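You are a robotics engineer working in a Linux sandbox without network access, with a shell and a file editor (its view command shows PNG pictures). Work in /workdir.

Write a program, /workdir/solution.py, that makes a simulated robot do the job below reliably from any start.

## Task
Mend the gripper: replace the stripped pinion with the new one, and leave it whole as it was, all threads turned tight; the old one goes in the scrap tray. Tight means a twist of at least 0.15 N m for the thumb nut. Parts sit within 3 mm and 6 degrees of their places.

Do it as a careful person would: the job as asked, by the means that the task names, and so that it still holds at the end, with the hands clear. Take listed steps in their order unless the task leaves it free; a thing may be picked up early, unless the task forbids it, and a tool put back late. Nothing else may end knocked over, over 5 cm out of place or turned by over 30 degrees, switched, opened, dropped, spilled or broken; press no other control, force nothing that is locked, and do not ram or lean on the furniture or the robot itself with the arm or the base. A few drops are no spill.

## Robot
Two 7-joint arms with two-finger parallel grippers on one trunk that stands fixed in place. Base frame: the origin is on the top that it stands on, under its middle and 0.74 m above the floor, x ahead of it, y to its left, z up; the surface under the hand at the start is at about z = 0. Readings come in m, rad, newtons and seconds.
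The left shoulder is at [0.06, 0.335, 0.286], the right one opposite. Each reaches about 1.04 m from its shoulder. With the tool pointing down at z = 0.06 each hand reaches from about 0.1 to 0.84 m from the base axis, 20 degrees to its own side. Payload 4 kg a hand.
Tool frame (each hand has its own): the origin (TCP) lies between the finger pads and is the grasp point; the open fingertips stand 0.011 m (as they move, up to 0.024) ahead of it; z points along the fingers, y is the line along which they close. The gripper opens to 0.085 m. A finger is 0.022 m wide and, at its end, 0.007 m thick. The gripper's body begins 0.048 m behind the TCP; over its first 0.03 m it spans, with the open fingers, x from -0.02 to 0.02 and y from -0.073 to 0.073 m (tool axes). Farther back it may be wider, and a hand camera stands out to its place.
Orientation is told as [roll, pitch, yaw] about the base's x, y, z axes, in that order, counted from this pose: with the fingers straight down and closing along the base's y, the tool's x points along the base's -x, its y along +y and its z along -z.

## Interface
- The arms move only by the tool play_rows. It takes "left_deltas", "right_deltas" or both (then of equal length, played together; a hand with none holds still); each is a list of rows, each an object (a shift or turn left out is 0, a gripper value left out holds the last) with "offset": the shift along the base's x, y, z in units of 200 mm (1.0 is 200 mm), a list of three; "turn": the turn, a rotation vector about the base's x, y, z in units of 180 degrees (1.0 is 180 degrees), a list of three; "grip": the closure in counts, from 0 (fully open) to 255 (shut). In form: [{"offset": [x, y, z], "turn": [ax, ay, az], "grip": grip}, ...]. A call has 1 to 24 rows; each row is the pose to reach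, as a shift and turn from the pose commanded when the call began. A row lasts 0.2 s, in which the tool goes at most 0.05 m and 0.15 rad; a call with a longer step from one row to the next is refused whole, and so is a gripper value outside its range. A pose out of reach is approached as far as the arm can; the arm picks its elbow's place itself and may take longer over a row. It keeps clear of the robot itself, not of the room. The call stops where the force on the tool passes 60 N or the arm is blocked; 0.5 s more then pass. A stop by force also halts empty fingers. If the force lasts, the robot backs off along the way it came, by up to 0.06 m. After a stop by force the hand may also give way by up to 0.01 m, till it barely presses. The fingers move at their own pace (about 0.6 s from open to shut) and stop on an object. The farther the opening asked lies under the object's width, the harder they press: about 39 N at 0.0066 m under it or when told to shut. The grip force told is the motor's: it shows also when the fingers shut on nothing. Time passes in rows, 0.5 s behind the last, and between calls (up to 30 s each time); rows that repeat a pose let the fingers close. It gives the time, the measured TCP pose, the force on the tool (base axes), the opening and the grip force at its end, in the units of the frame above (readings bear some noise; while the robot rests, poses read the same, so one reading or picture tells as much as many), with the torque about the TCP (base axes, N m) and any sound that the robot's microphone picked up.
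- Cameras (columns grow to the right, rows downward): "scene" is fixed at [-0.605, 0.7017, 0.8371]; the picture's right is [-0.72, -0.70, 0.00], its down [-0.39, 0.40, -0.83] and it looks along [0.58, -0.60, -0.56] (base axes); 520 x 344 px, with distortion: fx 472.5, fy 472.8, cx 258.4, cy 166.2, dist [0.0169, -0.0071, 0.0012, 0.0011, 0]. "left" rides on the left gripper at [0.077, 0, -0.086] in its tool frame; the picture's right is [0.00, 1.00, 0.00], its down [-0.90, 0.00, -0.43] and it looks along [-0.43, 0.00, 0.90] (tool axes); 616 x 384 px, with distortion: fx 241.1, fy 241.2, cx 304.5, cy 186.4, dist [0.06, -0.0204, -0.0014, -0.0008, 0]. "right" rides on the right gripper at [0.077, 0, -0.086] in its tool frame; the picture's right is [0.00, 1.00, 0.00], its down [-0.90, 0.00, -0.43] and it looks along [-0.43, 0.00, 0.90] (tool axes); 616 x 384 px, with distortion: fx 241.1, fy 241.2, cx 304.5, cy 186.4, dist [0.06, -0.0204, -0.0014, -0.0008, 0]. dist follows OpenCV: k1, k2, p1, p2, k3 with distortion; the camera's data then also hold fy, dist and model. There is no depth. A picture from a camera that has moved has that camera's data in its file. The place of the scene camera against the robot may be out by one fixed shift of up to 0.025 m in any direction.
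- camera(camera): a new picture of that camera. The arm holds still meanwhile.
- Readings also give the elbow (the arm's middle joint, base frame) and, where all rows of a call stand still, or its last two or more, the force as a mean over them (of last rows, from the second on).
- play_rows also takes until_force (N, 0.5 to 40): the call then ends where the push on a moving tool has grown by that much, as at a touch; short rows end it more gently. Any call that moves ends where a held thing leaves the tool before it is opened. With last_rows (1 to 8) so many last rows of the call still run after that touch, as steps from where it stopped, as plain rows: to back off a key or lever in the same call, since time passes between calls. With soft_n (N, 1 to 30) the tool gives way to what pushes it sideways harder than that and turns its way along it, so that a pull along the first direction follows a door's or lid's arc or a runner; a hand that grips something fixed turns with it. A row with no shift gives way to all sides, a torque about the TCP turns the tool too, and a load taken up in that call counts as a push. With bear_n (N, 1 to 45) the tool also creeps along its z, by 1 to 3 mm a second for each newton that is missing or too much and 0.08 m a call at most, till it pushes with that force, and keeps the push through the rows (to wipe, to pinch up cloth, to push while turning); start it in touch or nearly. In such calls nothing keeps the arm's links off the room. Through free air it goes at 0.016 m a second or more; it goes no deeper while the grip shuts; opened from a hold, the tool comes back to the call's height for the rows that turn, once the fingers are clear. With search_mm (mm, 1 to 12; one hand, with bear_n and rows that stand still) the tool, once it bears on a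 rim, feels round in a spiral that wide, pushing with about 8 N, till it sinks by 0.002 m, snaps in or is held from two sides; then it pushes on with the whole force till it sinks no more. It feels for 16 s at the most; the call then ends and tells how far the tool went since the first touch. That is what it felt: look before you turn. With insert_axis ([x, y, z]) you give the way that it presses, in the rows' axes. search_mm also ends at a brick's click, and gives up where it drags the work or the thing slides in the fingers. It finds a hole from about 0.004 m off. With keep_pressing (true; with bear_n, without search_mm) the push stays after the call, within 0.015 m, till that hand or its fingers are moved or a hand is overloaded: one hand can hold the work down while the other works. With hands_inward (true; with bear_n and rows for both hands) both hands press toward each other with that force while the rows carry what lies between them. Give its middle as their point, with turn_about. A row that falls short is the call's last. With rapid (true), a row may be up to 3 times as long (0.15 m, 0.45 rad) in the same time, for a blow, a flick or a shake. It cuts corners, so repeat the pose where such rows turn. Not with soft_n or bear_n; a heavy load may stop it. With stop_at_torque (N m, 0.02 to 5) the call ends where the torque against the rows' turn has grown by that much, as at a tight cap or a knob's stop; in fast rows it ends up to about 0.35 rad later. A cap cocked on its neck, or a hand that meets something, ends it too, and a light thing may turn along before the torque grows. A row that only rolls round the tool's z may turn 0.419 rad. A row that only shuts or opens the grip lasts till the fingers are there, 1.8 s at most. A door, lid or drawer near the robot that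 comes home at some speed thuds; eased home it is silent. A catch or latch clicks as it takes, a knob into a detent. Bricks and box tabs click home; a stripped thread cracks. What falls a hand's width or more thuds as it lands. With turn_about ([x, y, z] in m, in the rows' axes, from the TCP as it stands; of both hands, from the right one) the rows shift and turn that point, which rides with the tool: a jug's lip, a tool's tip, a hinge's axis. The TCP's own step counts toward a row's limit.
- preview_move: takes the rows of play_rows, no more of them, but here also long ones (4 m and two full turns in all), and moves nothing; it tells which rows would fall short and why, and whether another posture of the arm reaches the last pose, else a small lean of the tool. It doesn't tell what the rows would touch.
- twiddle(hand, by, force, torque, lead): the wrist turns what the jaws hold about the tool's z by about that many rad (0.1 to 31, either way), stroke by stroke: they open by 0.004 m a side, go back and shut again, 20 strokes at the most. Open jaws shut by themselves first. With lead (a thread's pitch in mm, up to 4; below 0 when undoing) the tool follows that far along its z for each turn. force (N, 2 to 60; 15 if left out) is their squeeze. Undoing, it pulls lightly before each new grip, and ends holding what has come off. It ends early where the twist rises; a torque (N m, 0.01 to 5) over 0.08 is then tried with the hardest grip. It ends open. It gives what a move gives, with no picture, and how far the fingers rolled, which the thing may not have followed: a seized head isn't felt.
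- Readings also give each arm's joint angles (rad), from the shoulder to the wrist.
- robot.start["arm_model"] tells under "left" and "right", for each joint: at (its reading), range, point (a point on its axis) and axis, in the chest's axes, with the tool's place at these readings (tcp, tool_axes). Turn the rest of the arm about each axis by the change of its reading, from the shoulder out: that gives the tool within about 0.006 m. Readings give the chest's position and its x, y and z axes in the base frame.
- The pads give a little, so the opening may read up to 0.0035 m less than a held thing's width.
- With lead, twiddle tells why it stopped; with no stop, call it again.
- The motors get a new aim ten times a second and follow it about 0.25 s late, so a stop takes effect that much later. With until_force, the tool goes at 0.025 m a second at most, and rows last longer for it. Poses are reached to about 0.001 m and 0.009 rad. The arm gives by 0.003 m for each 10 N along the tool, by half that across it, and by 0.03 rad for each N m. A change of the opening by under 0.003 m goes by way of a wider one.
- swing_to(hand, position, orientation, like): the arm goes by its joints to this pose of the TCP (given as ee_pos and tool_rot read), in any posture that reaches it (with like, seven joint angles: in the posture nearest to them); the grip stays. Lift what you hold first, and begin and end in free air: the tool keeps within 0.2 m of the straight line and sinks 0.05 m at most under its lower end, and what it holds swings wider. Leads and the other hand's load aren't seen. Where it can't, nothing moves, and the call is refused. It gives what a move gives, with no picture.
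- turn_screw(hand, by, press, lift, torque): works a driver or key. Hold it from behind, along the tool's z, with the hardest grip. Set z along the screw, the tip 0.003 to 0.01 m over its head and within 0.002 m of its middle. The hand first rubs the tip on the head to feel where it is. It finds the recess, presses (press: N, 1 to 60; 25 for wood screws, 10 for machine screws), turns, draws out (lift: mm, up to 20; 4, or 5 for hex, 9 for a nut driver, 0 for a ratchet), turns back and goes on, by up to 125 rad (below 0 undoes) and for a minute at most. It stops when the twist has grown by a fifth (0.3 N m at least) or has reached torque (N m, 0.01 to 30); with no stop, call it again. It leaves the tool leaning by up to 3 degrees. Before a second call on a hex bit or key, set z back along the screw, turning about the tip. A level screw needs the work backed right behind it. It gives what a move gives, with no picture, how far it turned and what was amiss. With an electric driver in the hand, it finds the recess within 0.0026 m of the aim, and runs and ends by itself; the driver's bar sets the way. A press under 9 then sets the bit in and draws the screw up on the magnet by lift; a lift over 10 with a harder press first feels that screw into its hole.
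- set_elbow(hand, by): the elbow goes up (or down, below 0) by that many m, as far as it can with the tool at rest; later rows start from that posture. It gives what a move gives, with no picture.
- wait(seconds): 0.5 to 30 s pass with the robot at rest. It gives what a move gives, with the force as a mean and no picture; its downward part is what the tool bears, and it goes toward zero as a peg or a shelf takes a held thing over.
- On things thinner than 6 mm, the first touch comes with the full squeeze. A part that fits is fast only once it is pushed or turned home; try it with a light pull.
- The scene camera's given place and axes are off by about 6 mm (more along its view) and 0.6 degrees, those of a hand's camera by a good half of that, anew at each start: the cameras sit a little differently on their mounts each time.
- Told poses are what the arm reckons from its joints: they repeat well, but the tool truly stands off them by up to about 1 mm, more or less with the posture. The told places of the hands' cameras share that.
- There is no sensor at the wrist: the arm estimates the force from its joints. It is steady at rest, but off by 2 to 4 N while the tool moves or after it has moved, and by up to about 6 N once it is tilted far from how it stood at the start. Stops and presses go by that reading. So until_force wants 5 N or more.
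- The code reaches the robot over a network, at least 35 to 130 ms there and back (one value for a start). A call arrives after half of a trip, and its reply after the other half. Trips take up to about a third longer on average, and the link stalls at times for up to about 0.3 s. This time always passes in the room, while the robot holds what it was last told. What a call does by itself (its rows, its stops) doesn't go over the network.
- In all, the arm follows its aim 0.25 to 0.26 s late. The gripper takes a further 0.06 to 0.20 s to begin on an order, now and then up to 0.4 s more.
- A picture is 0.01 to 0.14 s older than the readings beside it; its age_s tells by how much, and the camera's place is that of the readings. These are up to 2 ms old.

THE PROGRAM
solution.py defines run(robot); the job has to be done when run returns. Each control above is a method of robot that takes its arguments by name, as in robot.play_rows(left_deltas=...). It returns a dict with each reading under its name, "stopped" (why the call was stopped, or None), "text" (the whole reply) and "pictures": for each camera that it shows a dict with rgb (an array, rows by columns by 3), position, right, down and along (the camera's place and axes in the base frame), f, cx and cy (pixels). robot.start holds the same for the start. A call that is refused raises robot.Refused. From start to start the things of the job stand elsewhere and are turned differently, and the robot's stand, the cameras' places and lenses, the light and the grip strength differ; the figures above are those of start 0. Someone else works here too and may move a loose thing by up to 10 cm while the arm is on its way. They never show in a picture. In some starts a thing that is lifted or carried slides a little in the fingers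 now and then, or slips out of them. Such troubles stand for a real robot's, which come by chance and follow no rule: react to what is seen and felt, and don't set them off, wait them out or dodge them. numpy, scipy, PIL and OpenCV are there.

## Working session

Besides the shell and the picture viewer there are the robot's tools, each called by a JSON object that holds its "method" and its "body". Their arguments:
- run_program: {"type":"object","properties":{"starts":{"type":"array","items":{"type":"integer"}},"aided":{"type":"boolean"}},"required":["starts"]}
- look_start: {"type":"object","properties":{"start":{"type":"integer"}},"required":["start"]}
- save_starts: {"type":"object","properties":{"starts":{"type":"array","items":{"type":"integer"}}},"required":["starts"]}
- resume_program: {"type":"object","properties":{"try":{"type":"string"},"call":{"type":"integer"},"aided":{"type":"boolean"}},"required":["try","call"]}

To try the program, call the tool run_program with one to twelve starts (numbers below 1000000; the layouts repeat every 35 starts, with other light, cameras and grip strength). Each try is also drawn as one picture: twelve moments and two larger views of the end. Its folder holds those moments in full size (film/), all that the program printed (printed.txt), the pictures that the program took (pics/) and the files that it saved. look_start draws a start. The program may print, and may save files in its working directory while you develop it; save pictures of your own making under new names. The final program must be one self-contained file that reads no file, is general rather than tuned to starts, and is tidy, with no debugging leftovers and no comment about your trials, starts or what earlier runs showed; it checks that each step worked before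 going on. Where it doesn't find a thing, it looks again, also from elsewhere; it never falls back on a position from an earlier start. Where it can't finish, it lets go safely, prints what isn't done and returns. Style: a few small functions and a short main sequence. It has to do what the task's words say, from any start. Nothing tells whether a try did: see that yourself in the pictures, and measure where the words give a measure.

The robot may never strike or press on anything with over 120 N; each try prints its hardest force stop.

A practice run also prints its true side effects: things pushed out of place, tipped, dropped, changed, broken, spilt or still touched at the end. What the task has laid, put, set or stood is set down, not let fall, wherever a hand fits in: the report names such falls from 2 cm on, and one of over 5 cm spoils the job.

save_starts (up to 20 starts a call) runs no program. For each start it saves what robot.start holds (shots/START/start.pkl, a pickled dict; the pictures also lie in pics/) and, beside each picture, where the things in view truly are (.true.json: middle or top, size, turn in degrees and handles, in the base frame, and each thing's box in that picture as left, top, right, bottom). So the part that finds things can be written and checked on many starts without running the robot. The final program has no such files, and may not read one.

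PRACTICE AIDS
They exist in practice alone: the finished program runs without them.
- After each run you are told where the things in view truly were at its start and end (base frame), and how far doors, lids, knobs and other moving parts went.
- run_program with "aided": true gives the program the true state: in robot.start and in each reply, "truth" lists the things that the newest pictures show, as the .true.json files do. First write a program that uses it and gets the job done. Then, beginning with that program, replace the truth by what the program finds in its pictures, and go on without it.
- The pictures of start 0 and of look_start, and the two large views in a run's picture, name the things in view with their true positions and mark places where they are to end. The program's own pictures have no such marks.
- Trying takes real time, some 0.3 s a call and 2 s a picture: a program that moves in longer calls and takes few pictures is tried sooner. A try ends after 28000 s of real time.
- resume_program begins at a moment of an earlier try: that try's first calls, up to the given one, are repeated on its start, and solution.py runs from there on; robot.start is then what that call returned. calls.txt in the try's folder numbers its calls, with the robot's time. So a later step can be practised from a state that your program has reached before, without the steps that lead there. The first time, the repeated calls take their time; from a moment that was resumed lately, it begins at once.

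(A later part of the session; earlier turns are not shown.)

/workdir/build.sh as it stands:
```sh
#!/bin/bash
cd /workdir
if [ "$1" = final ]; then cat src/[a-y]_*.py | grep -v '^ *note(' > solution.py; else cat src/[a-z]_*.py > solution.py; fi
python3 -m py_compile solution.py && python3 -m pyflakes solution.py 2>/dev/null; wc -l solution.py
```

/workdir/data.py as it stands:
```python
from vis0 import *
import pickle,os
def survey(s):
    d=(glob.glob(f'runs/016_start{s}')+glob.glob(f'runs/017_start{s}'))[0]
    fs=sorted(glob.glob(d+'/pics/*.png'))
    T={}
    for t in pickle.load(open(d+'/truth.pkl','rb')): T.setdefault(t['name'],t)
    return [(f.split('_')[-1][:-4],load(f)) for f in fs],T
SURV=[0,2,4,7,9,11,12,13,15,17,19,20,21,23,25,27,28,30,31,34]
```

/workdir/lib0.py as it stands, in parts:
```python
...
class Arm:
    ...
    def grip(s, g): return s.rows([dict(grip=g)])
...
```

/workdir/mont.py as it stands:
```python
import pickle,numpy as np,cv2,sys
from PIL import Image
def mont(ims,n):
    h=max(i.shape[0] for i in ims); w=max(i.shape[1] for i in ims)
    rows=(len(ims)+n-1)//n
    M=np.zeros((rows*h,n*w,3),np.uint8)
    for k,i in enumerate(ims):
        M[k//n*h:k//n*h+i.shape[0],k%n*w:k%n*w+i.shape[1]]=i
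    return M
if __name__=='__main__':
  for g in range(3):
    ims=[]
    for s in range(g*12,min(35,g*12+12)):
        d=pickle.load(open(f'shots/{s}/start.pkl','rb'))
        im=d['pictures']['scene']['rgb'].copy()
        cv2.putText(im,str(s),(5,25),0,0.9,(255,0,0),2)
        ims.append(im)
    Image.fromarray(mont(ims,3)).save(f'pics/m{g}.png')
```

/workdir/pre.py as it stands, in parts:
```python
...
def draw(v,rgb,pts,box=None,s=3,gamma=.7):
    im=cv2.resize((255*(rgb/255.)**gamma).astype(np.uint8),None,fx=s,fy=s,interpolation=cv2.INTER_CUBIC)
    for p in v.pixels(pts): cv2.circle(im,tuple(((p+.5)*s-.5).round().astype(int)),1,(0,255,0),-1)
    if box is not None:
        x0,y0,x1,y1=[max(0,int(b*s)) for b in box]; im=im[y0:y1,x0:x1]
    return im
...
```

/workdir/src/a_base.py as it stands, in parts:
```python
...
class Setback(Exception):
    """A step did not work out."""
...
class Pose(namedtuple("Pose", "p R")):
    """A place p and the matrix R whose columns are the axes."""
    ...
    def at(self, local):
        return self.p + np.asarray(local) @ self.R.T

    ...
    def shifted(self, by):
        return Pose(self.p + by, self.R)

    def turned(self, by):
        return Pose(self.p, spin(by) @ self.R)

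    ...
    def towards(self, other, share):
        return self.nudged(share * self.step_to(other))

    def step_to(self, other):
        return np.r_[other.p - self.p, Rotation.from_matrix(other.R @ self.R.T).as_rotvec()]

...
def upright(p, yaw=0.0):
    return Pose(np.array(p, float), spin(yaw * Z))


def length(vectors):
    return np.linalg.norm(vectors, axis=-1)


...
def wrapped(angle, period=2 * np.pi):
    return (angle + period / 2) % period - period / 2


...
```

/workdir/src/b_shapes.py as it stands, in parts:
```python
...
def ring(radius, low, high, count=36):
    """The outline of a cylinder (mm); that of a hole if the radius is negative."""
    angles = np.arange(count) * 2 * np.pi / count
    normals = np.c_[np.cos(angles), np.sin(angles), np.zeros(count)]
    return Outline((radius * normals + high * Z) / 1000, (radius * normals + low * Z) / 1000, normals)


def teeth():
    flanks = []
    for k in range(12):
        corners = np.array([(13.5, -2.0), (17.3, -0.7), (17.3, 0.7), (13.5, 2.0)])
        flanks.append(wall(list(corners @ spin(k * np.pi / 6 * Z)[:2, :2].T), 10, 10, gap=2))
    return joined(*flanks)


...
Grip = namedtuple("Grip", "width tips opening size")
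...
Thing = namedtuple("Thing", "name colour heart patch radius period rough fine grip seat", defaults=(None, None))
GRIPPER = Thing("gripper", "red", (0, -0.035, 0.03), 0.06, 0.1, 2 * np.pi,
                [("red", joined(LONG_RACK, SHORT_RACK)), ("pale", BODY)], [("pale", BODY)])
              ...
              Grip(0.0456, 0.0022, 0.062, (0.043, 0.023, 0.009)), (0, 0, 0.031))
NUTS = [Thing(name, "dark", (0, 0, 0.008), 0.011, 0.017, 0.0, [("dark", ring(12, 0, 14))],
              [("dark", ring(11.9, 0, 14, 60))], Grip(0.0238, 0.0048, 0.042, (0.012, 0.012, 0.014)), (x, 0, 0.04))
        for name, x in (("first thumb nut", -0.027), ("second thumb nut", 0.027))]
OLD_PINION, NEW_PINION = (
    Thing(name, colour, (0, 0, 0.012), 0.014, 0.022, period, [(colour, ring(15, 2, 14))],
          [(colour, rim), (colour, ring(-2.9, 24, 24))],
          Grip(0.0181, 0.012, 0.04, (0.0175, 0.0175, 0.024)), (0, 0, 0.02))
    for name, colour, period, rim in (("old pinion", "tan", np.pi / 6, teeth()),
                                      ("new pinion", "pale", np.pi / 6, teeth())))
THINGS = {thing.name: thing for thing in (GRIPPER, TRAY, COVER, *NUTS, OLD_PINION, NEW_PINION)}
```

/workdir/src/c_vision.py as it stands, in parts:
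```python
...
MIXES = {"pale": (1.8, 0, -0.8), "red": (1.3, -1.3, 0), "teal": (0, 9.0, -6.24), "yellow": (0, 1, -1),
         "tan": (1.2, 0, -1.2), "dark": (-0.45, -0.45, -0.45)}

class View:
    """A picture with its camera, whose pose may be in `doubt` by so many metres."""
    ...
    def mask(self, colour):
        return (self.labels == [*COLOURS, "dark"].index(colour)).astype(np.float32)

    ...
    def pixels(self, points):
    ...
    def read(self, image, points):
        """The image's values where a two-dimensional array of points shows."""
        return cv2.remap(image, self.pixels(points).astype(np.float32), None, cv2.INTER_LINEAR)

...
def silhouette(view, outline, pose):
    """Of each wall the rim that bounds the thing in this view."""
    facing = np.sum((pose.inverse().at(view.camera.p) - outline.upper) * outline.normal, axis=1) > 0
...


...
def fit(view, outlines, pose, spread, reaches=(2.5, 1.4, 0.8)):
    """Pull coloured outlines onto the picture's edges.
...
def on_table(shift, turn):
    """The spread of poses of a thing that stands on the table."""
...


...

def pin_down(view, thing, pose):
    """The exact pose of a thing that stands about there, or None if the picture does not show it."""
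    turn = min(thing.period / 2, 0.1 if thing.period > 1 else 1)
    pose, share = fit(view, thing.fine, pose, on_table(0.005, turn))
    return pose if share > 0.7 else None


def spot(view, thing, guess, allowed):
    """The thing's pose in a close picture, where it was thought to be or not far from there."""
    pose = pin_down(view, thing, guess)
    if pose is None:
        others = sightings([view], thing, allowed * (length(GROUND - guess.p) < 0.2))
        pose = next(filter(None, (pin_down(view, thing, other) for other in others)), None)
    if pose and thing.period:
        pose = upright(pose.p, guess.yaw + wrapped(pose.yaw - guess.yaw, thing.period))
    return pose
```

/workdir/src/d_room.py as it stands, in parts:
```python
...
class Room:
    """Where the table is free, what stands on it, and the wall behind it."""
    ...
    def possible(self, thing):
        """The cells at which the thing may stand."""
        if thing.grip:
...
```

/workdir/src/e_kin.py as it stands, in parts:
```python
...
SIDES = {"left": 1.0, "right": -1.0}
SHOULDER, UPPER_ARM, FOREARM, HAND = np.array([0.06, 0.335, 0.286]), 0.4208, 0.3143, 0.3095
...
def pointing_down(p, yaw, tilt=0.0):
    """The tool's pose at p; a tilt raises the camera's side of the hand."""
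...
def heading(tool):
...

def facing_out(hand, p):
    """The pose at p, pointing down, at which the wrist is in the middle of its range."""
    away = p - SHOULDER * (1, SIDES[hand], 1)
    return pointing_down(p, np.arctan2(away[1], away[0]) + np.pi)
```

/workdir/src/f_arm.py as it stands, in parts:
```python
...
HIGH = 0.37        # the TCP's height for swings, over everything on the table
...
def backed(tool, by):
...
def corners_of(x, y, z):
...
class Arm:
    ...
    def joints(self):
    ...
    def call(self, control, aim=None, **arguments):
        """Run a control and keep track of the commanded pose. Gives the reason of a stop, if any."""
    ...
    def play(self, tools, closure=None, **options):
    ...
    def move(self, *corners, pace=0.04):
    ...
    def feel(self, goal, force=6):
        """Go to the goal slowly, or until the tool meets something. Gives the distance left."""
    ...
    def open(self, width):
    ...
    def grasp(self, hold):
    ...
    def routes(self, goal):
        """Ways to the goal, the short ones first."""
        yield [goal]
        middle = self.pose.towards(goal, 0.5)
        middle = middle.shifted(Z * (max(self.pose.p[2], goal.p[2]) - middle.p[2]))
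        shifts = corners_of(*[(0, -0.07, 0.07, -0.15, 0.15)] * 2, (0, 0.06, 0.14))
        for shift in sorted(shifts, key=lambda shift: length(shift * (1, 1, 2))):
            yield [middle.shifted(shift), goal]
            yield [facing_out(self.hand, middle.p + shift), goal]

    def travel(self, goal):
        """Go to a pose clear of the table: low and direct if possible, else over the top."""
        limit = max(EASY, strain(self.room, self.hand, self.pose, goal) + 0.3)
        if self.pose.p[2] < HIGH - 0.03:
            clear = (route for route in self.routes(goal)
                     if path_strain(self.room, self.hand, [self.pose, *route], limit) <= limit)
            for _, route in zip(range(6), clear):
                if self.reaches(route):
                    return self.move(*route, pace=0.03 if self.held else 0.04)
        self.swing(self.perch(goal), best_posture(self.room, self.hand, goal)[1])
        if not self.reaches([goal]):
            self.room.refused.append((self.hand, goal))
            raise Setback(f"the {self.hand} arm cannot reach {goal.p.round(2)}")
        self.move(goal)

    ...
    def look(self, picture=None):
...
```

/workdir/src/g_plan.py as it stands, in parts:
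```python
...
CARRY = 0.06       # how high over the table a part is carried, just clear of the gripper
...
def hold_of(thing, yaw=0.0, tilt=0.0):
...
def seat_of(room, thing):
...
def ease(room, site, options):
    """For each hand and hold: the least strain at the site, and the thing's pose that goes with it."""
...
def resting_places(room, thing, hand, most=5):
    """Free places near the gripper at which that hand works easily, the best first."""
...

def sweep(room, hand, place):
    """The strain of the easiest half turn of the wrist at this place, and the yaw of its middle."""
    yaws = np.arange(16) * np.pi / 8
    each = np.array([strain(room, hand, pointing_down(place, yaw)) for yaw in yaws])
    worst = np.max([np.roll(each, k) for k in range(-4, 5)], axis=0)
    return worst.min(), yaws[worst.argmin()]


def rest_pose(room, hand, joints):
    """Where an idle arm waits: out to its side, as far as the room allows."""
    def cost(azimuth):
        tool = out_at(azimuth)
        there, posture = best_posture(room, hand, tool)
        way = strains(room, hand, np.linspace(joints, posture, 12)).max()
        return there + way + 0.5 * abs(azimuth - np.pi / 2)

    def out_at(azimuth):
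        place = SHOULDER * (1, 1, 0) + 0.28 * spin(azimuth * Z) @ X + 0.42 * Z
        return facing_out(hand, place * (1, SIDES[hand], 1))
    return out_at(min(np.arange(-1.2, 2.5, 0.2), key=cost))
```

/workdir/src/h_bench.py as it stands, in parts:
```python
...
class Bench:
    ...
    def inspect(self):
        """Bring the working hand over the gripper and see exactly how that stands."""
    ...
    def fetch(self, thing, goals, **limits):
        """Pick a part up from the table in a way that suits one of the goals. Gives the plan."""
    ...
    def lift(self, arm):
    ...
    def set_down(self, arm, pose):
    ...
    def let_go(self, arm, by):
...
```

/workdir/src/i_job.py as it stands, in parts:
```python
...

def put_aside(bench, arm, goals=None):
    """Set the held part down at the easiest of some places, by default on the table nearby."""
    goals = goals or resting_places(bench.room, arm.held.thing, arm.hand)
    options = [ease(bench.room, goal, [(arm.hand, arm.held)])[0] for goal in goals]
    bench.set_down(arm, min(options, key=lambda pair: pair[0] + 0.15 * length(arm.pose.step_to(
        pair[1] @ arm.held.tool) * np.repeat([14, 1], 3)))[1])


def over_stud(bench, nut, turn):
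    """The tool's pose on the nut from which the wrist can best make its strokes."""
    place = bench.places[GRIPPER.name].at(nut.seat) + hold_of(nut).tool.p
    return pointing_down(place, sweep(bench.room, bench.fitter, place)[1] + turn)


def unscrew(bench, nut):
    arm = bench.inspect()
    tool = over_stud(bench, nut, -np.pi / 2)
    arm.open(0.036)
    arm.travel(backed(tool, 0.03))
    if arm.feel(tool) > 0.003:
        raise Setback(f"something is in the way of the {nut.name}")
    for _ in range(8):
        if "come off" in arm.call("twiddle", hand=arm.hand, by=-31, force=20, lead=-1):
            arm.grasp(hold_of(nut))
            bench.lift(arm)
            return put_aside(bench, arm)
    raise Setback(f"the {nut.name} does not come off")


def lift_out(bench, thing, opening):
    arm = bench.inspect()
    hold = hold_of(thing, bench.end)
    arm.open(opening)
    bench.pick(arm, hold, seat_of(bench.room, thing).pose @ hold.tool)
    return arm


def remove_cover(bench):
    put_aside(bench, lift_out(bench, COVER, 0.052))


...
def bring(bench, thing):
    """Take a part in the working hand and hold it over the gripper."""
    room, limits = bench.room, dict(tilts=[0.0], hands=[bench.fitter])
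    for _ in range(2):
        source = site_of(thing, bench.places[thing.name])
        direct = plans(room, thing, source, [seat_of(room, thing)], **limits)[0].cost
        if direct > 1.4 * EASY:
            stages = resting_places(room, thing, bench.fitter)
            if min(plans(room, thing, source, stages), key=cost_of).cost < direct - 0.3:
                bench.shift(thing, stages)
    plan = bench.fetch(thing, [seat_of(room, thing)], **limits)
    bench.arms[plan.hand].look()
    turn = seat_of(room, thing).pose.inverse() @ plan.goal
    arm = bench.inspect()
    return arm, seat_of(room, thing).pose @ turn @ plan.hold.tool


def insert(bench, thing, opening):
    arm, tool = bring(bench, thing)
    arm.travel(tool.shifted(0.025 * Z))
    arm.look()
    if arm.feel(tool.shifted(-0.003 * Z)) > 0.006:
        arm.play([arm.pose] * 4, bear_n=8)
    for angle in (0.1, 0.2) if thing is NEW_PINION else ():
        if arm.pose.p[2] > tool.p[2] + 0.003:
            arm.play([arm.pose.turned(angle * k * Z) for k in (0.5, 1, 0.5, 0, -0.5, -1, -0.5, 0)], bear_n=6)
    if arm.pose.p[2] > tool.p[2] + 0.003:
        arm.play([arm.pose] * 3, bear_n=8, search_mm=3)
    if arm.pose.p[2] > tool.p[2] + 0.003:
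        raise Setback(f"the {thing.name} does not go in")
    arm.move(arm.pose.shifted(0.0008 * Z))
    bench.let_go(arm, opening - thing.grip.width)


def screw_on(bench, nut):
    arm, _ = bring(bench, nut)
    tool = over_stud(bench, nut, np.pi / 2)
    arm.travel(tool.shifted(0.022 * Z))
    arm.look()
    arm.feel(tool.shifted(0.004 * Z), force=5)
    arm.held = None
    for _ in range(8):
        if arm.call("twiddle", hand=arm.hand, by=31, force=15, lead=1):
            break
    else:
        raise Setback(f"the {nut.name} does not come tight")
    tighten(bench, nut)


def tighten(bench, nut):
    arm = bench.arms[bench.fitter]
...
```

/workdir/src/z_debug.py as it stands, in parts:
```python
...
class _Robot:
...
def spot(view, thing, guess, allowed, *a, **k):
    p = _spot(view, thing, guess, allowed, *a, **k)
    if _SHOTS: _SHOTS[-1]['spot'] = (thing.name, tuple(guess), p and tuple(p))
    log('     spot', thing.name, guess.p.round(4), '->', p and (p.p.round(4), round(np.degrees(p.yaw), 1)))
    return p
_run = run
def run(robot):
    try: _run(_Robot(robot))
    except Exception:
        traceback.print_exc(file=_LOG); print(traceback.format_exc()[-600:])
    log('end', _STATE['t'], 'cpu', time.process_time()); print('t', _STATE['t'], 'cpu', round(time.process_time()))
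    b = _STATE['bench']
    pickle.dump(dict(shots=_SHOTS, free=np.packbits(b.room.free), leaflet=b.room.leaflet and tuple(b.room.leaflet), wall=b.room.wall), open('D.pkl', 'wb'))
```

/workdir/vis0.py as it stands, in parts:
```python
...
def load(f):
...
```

```bash
cd /workdir && cat >> pre.py <<'EOF'
def shots(run):
    out=[]
    for d in sorted(glob.glob(f'runs/{run}*/D.pkl')):
        D=pickle.load(open(d,'rb'))
        for s in D['shots']: s['run']=d.split('/')[1]; s['D']=D; out.append(s)
    return out
def view_of(s):
    v=View(s['pic']); v.camera=Pose(*s['camera']); v.tool=Pose(*s['tool']); v.open=np.unpackbits(s['open']).reshape(384,616).astype(np.float32); return v
def room_of(s):
    r=Room(); D=s['D']; r.free=np.unpackbits(D['free'])[:450*350].reshape(450,350)>0; r.leaflet=D['leaflet'] and Pose(*D['leaflet']); r.wall=D['wall']; r.places={k:Pose(*v) for k,v in s['places'].items()}; return r
TN={'cover':'window cover','old pinion':'stripped pinion','new pinion':'new pinion','first thumb nut':'thumb nut','second thumb nut':'thumb nut','gripper':'gripper body','scrap tray':'scrap tray'}
def true_of(s,name,near):
    c=[t for t in s['truth'] or [] if t['name']==TN[name] and 'centre' in t]
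    return min(c,key=lambda t:length(np.array(t['centre'][:2])-near[:2])) if c else None
def crop(v,s,pose,outlines,half=45,sc=4,text='',gamma=.7):
    pts=np.vstack([pose.at(silhouette(v,o,pose)) for _,o in outlines]) if outlines else np.zeros((0,3))
    c=v.pixels(pose.at((0,0,.01))); c=np.clip(c,(half,half),(616-half,384-half)).round()
    im=draw(v,s['pic']['rgb'],pts,(c[0]-half,c[1]-half,c[0]+half,c[1]+half),sc,gamma).copy()
    for i,l in enumerate(text.split('\n')): cv2.putText(im,l,(3,14+14*i),0,0.45,(255,255,0),1)
    return im
def show(ims,n=4): Image.fromarray(mont(ims,n)).save('pics/a.png')
EOF
cat > t.py <<'EOF'
from pre import *
ims=[]
for s in shots('019'):
    if 'spot' in s and s['spot'][0]!='gripper':
        name,g,p=s['spot']; th=THINGS[name]; v=view_of(s); g=Pose(*g)
        t=true_of(s,name,g.p)
        if t is None or length(np.array(t['centre'][:2])-g.p[:2])>.02: continue
        turn=min(th.period/2,0.1 if th.period>1 else 1)
        P,q=fit(v,th.fine,g,on_table(.005,turn))
        print(s['run'],s['n'],name,(P.p[:2]-t['centre'][:2])*1000,round(np.degrees(wrapped(P.yaw-np.radians(t['yaw']),th.period or 1)),1),round(q,2))
        if name!='scrap tray': ims.append(crop(v,s,P,th.fine,half=45 if name!='cover' else 90,sc=4 if name!='cover' else 2,text=f"{s['run']} {s['n']} {q:.2f}"))
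show(ims[:16],4)
EOF
python3 t.py
```

```text
019_start23 100 old pinion [-0.97  0.56] -0.4 0.54
019_start3 90 scrap tray [-0.62 -0.93] 0.3 1.0
019_start3 103 new pinion [-0.64  0.5 ] -0.1 1.0
019_start3 105 new pinion [-0.51  0.49] 0.2 0.96
019_start3 122 new pinion [-0.32 -0.06] 0.7 1.0
019_start3 124 new pinion [-0.29  0.24] 0.6 0.96
019_start3 143 cover [-0.52  0.45] 0.4 0.98
019_start3 145 cover [-0.61  0.33] 0.5 0.98
019_start3 164 first thumb nut [-0.9   0.07] 0.1 0.6
019_start7 90 scrap tray [0.56 0.68] 0.3 1.0
019_start7 103 new pinion [ 0.28 -0.01] 0.4 0.9
019_start7 105 new pinion [ 0.19 -0.28] -0.1 0.9
019_start7 122 new pinion [0.48 0.33] 0.1 1.0
019_start7 124 new pinion [0.59 0.54] 0.2 0.96
019_start7 143 cover [-0.17  0.37] 0.1 0.98
019_start7 145 cover [-0.46  0.39] 0.3 0.98
019_start7 164 first thumb nut [0.18 0.34] -17.4 0.63
```

View /workdir/pics/a.png

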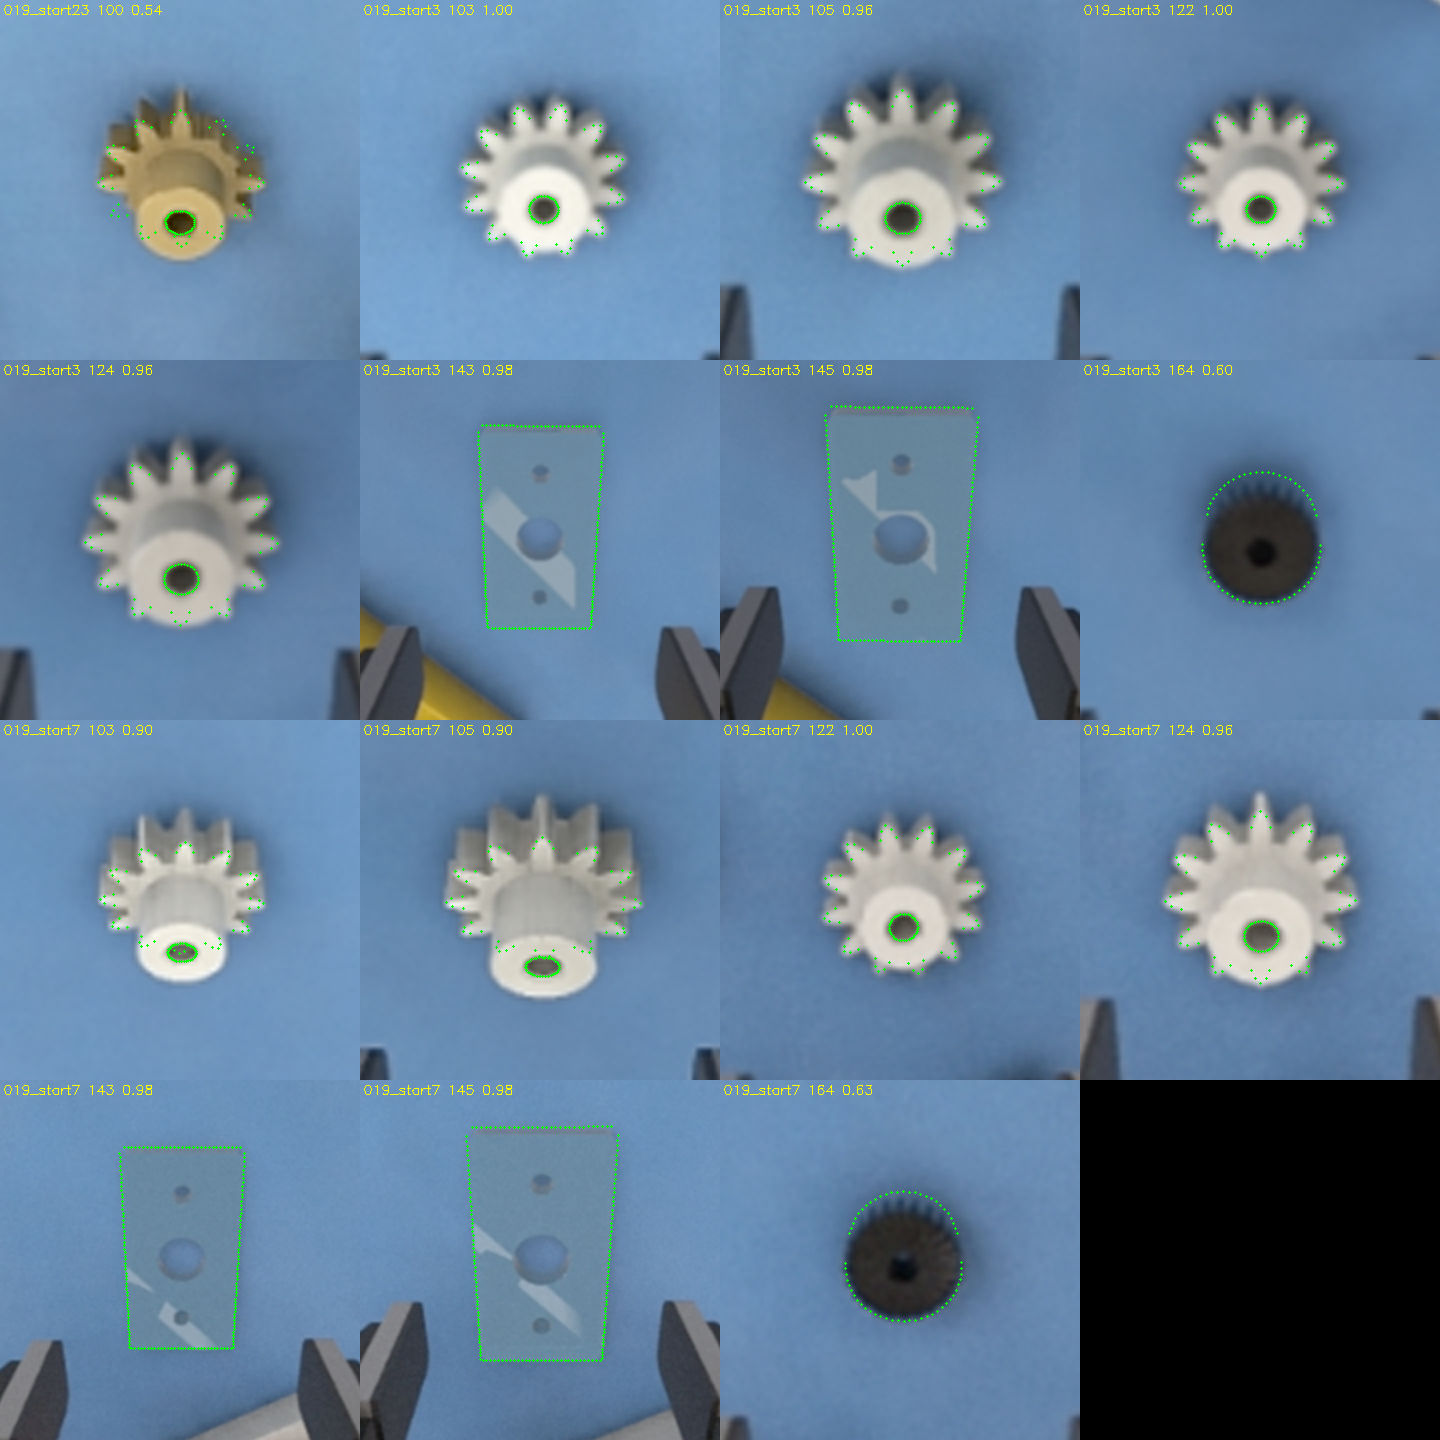

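```bash
cd /workdir && cat > t.py <<'EOF'
from pre import *
ims=[]
MIXES['grey']=(4,0,-1.8)
for s in shots('019'):
    v=None
    for t in s['truth'] or []:
        if t['name'] in('thumb nut','stripped pinion') and t['centre'][2]<.017:
            g=upright([*t['centre'][:2],0.004 if t['centre'][2]>.015 else 0],np.radians(t['yaw']))
            v=v or view_of(s)
            if length(g.p-v.camera.p)>.26 or v.read(v.open,g.p[None,None])[0,0]<1: continue
            if t['name']=='thumb nut': O=[[('grey',ring(11.5,14,14)),('grey',ring(-2.4,14,14,24))],[('dark',ring(11.7,14,14)),('grey',ring(-2.4,14,14,24))]]
            else: O=[[('tan',teeth()),('tan',ring(-2.9,24,24))],[('tan',ring(8.9,24,24)),('tan',ring(-2.9,24,24))],[('pale',ring(8.9,24,24)),('pale',ring(-2.9,24,24))]]
            out=[]
            for o in O:
                P,q=fit(v,o,g,on_table(.005,0.2*(t['name']!='thumb nut'))); out.append(f"{(P.p[:2]-g.p[:2])*1000} {q:.2f}")
            print(s['run'],s['n'],t['name'][:5],round(length(g.p-v.camera.p),2),*out,sep=' | ')
EOF
python3 t.py
```

```text
019_start23 | 68 | thumb | 0.26 | [ 0.63 -1.26] 0.53 | [-0.19 -0.39] 0.80
019_start23 | 82 | thumb | 0.26 | [-0.49 -0.82] 0.57 | [-0.35 -0.25] 0.82
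019_start23 | 100 | strip | 0.21 | [-0.99  0.55] 0.53 | [-1.22  0.43] 0.65 | [-1.16  0.43] 1.00
019_start3 | 68 | thumb | 0.23 | [-2.18  0.8 ] 0.75 | [-1.71  0.78] 0.67
019_start3 | 82 | thumb | 0.23 | [-2.22  0.77] 0.75 | [-1.76  0.66] 0.67
019_start3 | 122 | thumb | 0.26 | [-1.76  0.26] 0.64 | [-1.63  0.02] 0.63
019_start3 | 124 | thumb | 0.23 | [-2.77  0.94] 0.44 | [ 18.99 -14.6 ] 0.06
019_start3 | 129 | thumb | 0.24 | [-1.54  0.16] 0.81 | [-1.99  0.26] 0.77
019_start3 | 132 | thumb | 0.23 | [-2.26  0.82] 0.78 | [-1.69  0.77] 0.67
019_start3 | 135 | thumb | 0.2 | [-1.64  1.41] 0.77 | [-1.24  0.93] 0.60
019_start3 | 153 | thumb | 0.23 | [-2.09  0.97] 0.80 | [-1.65  0.94] 0.70
019_start3 | 156 | thumb | 0.2 | [-1.91  1.42] 0.82 | [-1.4   0.95] 0.63
019_start3 | 164 | thumb | 0.21 | [-0.36  0.32] 0.62 | [-1.03 -0.02] 0.78
019_start3 | 164 | thumb | 0.23 | [-0.63  0.84] 0.63 | [-0.67  0.36] 0.80
019_start3 | 168 | thumb | 0.22 | [-1.97  0.99] 0.75 | [-1.63  0.59] 0.70
019_start3 | 168 | thumb | 0.24 | [-0.85  1.4 ] 0.57 | [-0.85  0.6 ] 0.70
019_start7 | 68 | thumb | 0.26 | [0.46 0.87] 0.67 | [1.75 0.62] 0.65
019_start7 | 122 | thumb | 0.25 | [0.96 0.25] 0.51 | [0.01 0.22] 0.79
019_start7 | 122 | thumb | 0.22 | [ 1.5  -0.34] 0.43 | [0.11 0.17] 0.72
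019_start7 | 124 | thumb | 0.22 | [0.25 0.44] 0.58 | [0.39 0.16] 0.78
019_start7 | 124 | thumb | 0.18 | [1.05 0.34] 0.55 | [0.15 0.61] 0.57
019_start7 | 129 | thumb | 0.2 | [1.22 0.09] 0.62 | [0.25 0.49] 0.65
019_start7 | 135 | thumb | 0.24 | [0.85 0.62] 0.68 | [ 2.11 -0.09] 0.57
019_start7 | 135 | thumb | 0.21 | [0.47 0.62] 0.73 | [1.48 0.  ] 0.56
019_start7 | 143 | thumb | 0.24 | [0.26 0.54] 0.57 | [ 0.67 -0.31] 0.78
019_start7 | 145 | thumb | 0.21 | [0.19 0.16] 0.65 | [ 0.43 -0.42] 0.77
019_start7 | 150 | thumb | 0.22 | [0.04 0.54] 0.60 | [ 0.47 -0.26] 0.78
019_start7 | 156 | thumb | 0.24 | [0.43 0.83] 0.57 | [1.65 0.25] 0.58
019_start7 | 156 | thumb | 0.2 | [-0.04  0.75] 0.77 | [0.83 0.12] 0.56
019_start7 | 164 | thumb | 0.21 | [1.01 0.43] 0.40 | [0.34 0.44] 0.78
019_start7 | 164 | thumb | 0.23 | [ 0.61 -0.46] 0.63 | [0.13 0.32] 0.67
```

```bash
cd /workdir && python3 - <<'EOF'
s=open('src/b_shapes.py').read()
i=s.index('NUTS = [Thing'); j=s.index('THINGS = {')
s=s[:i]+'''NUTS = [Thing(name, "dark", (0, 0, 0.008), 0.011, 0.017, 0.0, [("dark", ring(12, 0, 14))],
              [("dark", ring(11.7, 14, 14)), ("grey", ring(-2.4, 14, 14, 24))],
              Grip(0.0238, 0.0048, 0.042, (0.012, 0.012, 0.014)), (x, 0, 0.04))
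        for name, x in (("first thumb nut", -0.027), ("second thumb nut", 0.027))]
OLD_PINION, NEW_PINION = (
    Thing(name, colour, (0, 0, 0.012), 0.014, 0.022, period, [(colour, ring(15, 2, 14))],
          [("pale", rim), ("pale", ring(-2.9, 24, 24))],
          Grip(0.0181, 0.012, 0.04, (0.0175, 0.0175, 0.024)), (0, 0, 0.02))
    for name, colour, period, rim in (("old pinion", "tan", 0.0, ring(8.9, 24, 24)),
                                      ("new pinion", "pale", np.pi / 6, teeth())))
'''+s[j:]
open('src/b_shapes.py','w').write(s)

s=open('src/c_vision.py').read()
s=s.replace('''"tan": (1.2, 0, -1.2), "dark": (-0.45, -0.45, -0.45)}''','''"tan": (1.2, 0, -1.2), "dark": (-0.6, -0.6, -0.6), "grey": (4, 0, -1.8)}''')
i=s.index('def pin_down'); j=s.index('def spot')
s=s[:i]+'''def top_shows(view, thing, pose):
    """How much of the top of a part at this pose has the part's colour in the picture."""
    points = pose.at(ring(360 * thing.grip.width, 0, 1000 * thing.grip.size[2]).upper)[None]
    shown = view.read(view.open, points)
    return np.sum(shown * view.read(view.mask(thing.colour), points)) / max(shown.sum(), 9)


def pin_down(view, thing, pose):
    """The exact pose of a thing that stands about there, or None if the picture does not show it."""
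    turn = min(thing.period / 2, 0.1 if thing.period > 1 else 1)
    pose, share = fit(view, thing.fine, pose, on_table(0.005, turn))
    if share > (0.55 if thing in NUTS else 0.7) and (not thing.grip or top_shows(view, thing, pose) > 0.4):
        return pose
    return None


'''+s[j:]
open('src/c_vision.py','w').write(s)

s=open('src/g_plan.py').read()
i=s.index('def sweep'); j=s.index('def rest_pose')
s=s[:i]+'''def sweep(room, hand, place):
    """The easiest sweep of the wrist at this place: its cost, the yaw of its middle and its width."""
    yaws = np.arange(24) * np.pi / 12
    each = np.array([strain(room, hand, pointing_down(place, yaw)) for yaw in yaws])
    options = []
    for half, extra in (6, 0.0), (4, 0.3), (3, 0.6):
        worst = np.max([np.roll(each, k) for k in range(-half, half + 1)], axis=0)
        options.append((worst.min() + extra, yaws[worst.argmin()], half * 0.5))
    return min(options)


'''+s[j:]
open('src/g_plan.py','w').write(s)

s=open('src/f_arm.py').read()
s=s.replace('''        if self.pose.p[2] < HIGH - 0.03:
            clear = (route''','''        if self.pose.p[2] < HIGH - 0.03:
            clear = (route''')
s=s.replace('''        yield [goal]
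        middle = self.pose.towards(goal, 0.5)
''','''        yield [goal]
        middle = self.pose.towards(goal, 0.5)
        if abs(wrapped(heading(goal) - heading(self.pose))) > 1.2:
            yield [self.pose.towards(middle, 0.5).turned(np.pi / 2 * np.sign(self.joints[6]) * Z
                                                         - 0.5 * self.pose.step_to(middle)[3:]),
                   facing_out(self.hand, middle.p), goal]
''')
open('src/f_arm.py','w').write(s)

s=open('src/i_job.py').read()
i=s.index('def put_aside'); j=s.index('def lift_out')
s=s[:i]+'''def put_aside(bench, arm, goals=None):
    """Set the held part down at the easiest of some places, by default on the table nearby."""
    def cost(option):
        strain, pose = option
        step = arm.pose.step_to(pose @ arm.held.tool)
        return strain + 4 * length(step[:3]) + 0.05 * length(step[3:])

    goals = goals or resting_places(bench.room, arm.held.thing, arm.hand)
    bench.set_down(arm, min((ease(bench.room, goal, [(arm.hand, arm.held)])[0] for goal in goals), key=cost)[1])


def over_stud(bench, nut, way):
    """The tool's pose on the seated nut at the start of a stroke that way round, and the stroke's angle."""
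    place = bench.places[GRIPPER.name].at(nut.seat) + hold_of(nut).tool.p
    _, middle, width = sweep(bench.room, bench.fitter, place)
    return pointing_down(place, middle + way * width / 2), way * width


def run_thread(arm, nut, tool, stroke):
    """Turn the nut stroke by stroke until it comes off or down. Gives what stopped it."""
    height = arm.pose.p[2] - tool.p[2]
    for _ in range(int(62 / abs(stroke))):
        stop = arm.call("twiddle", hand=arm.hand, by=stroke, force=18, lead=np.sign(stroke))
        if stop:
            return stop
        if arm.opening < nut.grip.width:
            raise Setback(f"the {nut.name} is not between the fingers")
        height = max(height - 0.001 * stroke / (2 * np.pi), 0)
        arm.play([arm.pose.turned(k * stroke / 8 * Z) for k in range(1, 9)])
        arm.move(tool.shifted(height * Z))
    raise Setback(f"the {nut.name} turns without end")


def unscrew(bench, nut):
    arm = bench.inspect()
    tool, stroke = over_stud(bench, nut, -1)
    arm.open(0.036)
    arm.travel(backed(tool, 0.03))
    if arm.feel(tool) > 0.003:
        raise Setback(f"something is in the way of the {nut.name}")
    if "come off" not in run_thread(arm, nut, tool, stroke):
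        raise Setback(f"the {nut.name} does not come off")
    arm.grasp(hold_of(nut))
    bench.lift(arm)
    put_aside(bench, arm)


'''+s[j:]
i=s.index('    plan = bench.fetch(thing, [seat_of'); j=s.index('STEPS = ')
s=s[:i]+'''    plan = bench.fetch(thing, [seat_of(room, thing)], **limits)
    bench.arms[plan.hand].look()
    return bench.arms[plan.hand], plan.goal @ plan.hold.tool


def hover(bench, arm, thing, tool):
    arm.travel(tool.shifted((CARRY - thing.seat[2]) * Z))
    view, gripper = arm.look(), bench.places[GRIPPER.name]
    seen = spot(view, GRIPPER, gripper, bench.room.possible(GRIPPER))
    if seen is None or length(seen.p - gripper.p) > 0.002:
        raise Setback("the gripper is not where it was")


def insert(bench, thing, opening):
    bench.inspect()
    arm, tool = bring(bench, thing)
    hover(bench, arm, thing, tool)
    arm.move(tool.shifted(0.022 * Z))
    arm.look()
    if arm.feel(tool.shifted(-0.003 * Z)) > 0.006:
        arm.play([arm.pose] * 4, bear_n=8)
    for angle in (0.1, 0.2) if thing is NEW_PINION else ():
        if arm.pose.p[2] > tool.p[2] + 0.003:
            arm.play([arm.pose.turned(angle * k * Z) for k in (0.5, 1, 0.5, 0, -0.5, -1, -0.5, 0)], bear_n=6)
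    if arm.pose.p[2] > tool.p[2] + 0.003:
        arm.play([arm.pose] * 3, bear_n=8, search_mm=3)
    if arm.pose.p[2] > tool.p[2] + 0.003:
        raise Setback(f"the {thing.name} does not go in")
    arm.move(arm.pose.shifted(0.0008 * Z))
    bench.let_go(arm, opening - thing.grip.width)


def screw_on(bench, nut):
    bench.inspect()
    arm, _ = bring(bench, nut)
    tool, stroke = over_stud(bench, nut, 1)
    hover(bench, arm, nut, tool)
    arm.feel(tool.shifted(0.003 * Z), force=5)
    arm.held = None
    run_thread(arm, nut, tool, stroke)
    tighten(bench, nut)


def tighten(bench, nut):
    arm = bench.arms[bench.fitter]
    arm.move(backed(arm.pose, 0.03), pace=0.02)
    bench.inspect()
    tool, _ = over_stud(bench, nut, 1)
    arm.open(0.036)
    arm.travel(backed(tool, 0.03))
    arm.feel(tool)
    arm.grasp(hold_of(nut))
    arm.play([arm.pose] * 5, bear_n=15)
    arm.play([arm.pose.turned(-0.04 * k * Z) for k in range(1, 25)], bear_n=15, stop_at_torque=0.35)
    bench.let_go(arm, 0.012)


'''+s[j:]
open('src/i_job.py','w').write(s)

s=open('src/z_debug.py').read()
s=s.replace("p and (p.p.round(4), round(np.degrees(p.yaw), 1))","p and f'{p.p.round(4)} {np.degrees(p.yaw):.1f}'")
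s=s.replace('''    try: _run(_Robot(robot))
''','''    try:
        _run(_Robot(robot))
        b = _STATE['bench']
        if 'look at' not in _STATE['step']:
            for h, a in b.arms.items():
                if h not in b.parked:
                    a.call('wait', seconds=2); a.look()
''')
open('src/z_debug.py','w').write(s)
EOF
grep -n "def routes" -A18 src/f_arm.py; ./build.sh
```

```text
94:    def routes(self, goal):
95-        """Ways to the goal, the short ones first."""
96-        yield [goal]
97-        middle = self.pose.towards(goal, 0.5)
98-        if abs(wrapped(heading(goal) - heading(self.pose))) > 1.2:
99-            yield [self.pose.towards(middle, 0.5).turned(np.pi / 2 * np.sign(self.joints[6]) * Z
100-                                                         - 0.5 * self.pose.step_to(middle)[3:]),
101-                   facing_out(self.hand, middle.p), goal]
102-        middle = middle.shifted(Z * (max(self.pose.p[2], goal.p[2]) - middle.p[2]))
103-        shifts = corners_of(*[(0, -0.07, 0.07, -0.15, 0.15)] * 2, (0, 0.06, 0.14))
104-        for shift in sorted(shifts, key=lambda shift: length(shift * (1, 1, 2))):
105-            yield [middle.shifted(shift), goal]
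106-            yield [facing_out(self.hand, middle.p + shift), goal]
107-
108-    def travel(self, goal):
109-        """Go to a pose clear of the table: low and direct if possible, else over the top."""
110-        limit = max(EASY, strain(self.room, self.hand, self.pose, goal) + 0.3)
111-        if self.pose.p[2] < HIGH - 0.03:
112-            clear = (route for route in self.routes(goal)
1272 solution.py
```

```bash
cd /workdir && python3 - <<'EOF'
s=open('src/f_arm.py').read()
i=s.index('    def routes'); j=s.index('    def travel')
s=s[:i]+'''    def routes(self, goal):
        """Ways to the goal that do not wind the wrist past its end, the short ones first."""
        ends = np.array([(*tool.p, np.arcsin(tool.R[2, 0]), twist(self.hand, tool)) for tool in (self.pose, goal)])
        wound = -SIDES[self.hand] * self.joints[6]
        ends[0, 4] = wound + wrapped(ends[0, 4] - wound)
        if np.ptp(ends[:, 4]) < 2.2:
            yield [goal]
        ends[:, 2] = ends[:, 2].max()
        shifts = corners_of(*[(0, -0.06, 0.06, -0.13, 0.13)] * 2, (0, 0.06, 0.14))
        for shift in sorted(shifts, key=lambda shift: length(shift * (1, 1, 3))):
            for share in 1.0, 0.3:
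                yield [facing_out(self.hand, via[:3] + shift, via[3]).turned(share * via[4] * Z)
                       for via in np.linspace(*ends, 4)[1:3]] + [goal]

'''+s[j:]
open('src/f_arm.py','w').write(s)
s=open('src/e_kin.py').read()
i=s.index('def facing_out')
s=s[:i]+'''def facing_out(hand, p, tilt=0.0):
    """The pose at p, pointing down, at which the wrist is in the middle of its range."""
    away = p - SHOULDER * (1, SIDES[hand], 1)
    return pointing_down(p, np.arctan2(away[1], away[0]) + np.pi, tilt)


def twist(hand, tool):
    """How far the wrist is wound from the middle of its range."""
    return wrapped(heading(tool) - heading(facing_out(hand, tool.p)))


'''
open('src/e_kin.py','w').write(s)
EOF
./build.sh
```

```text
1277 solution.py
```

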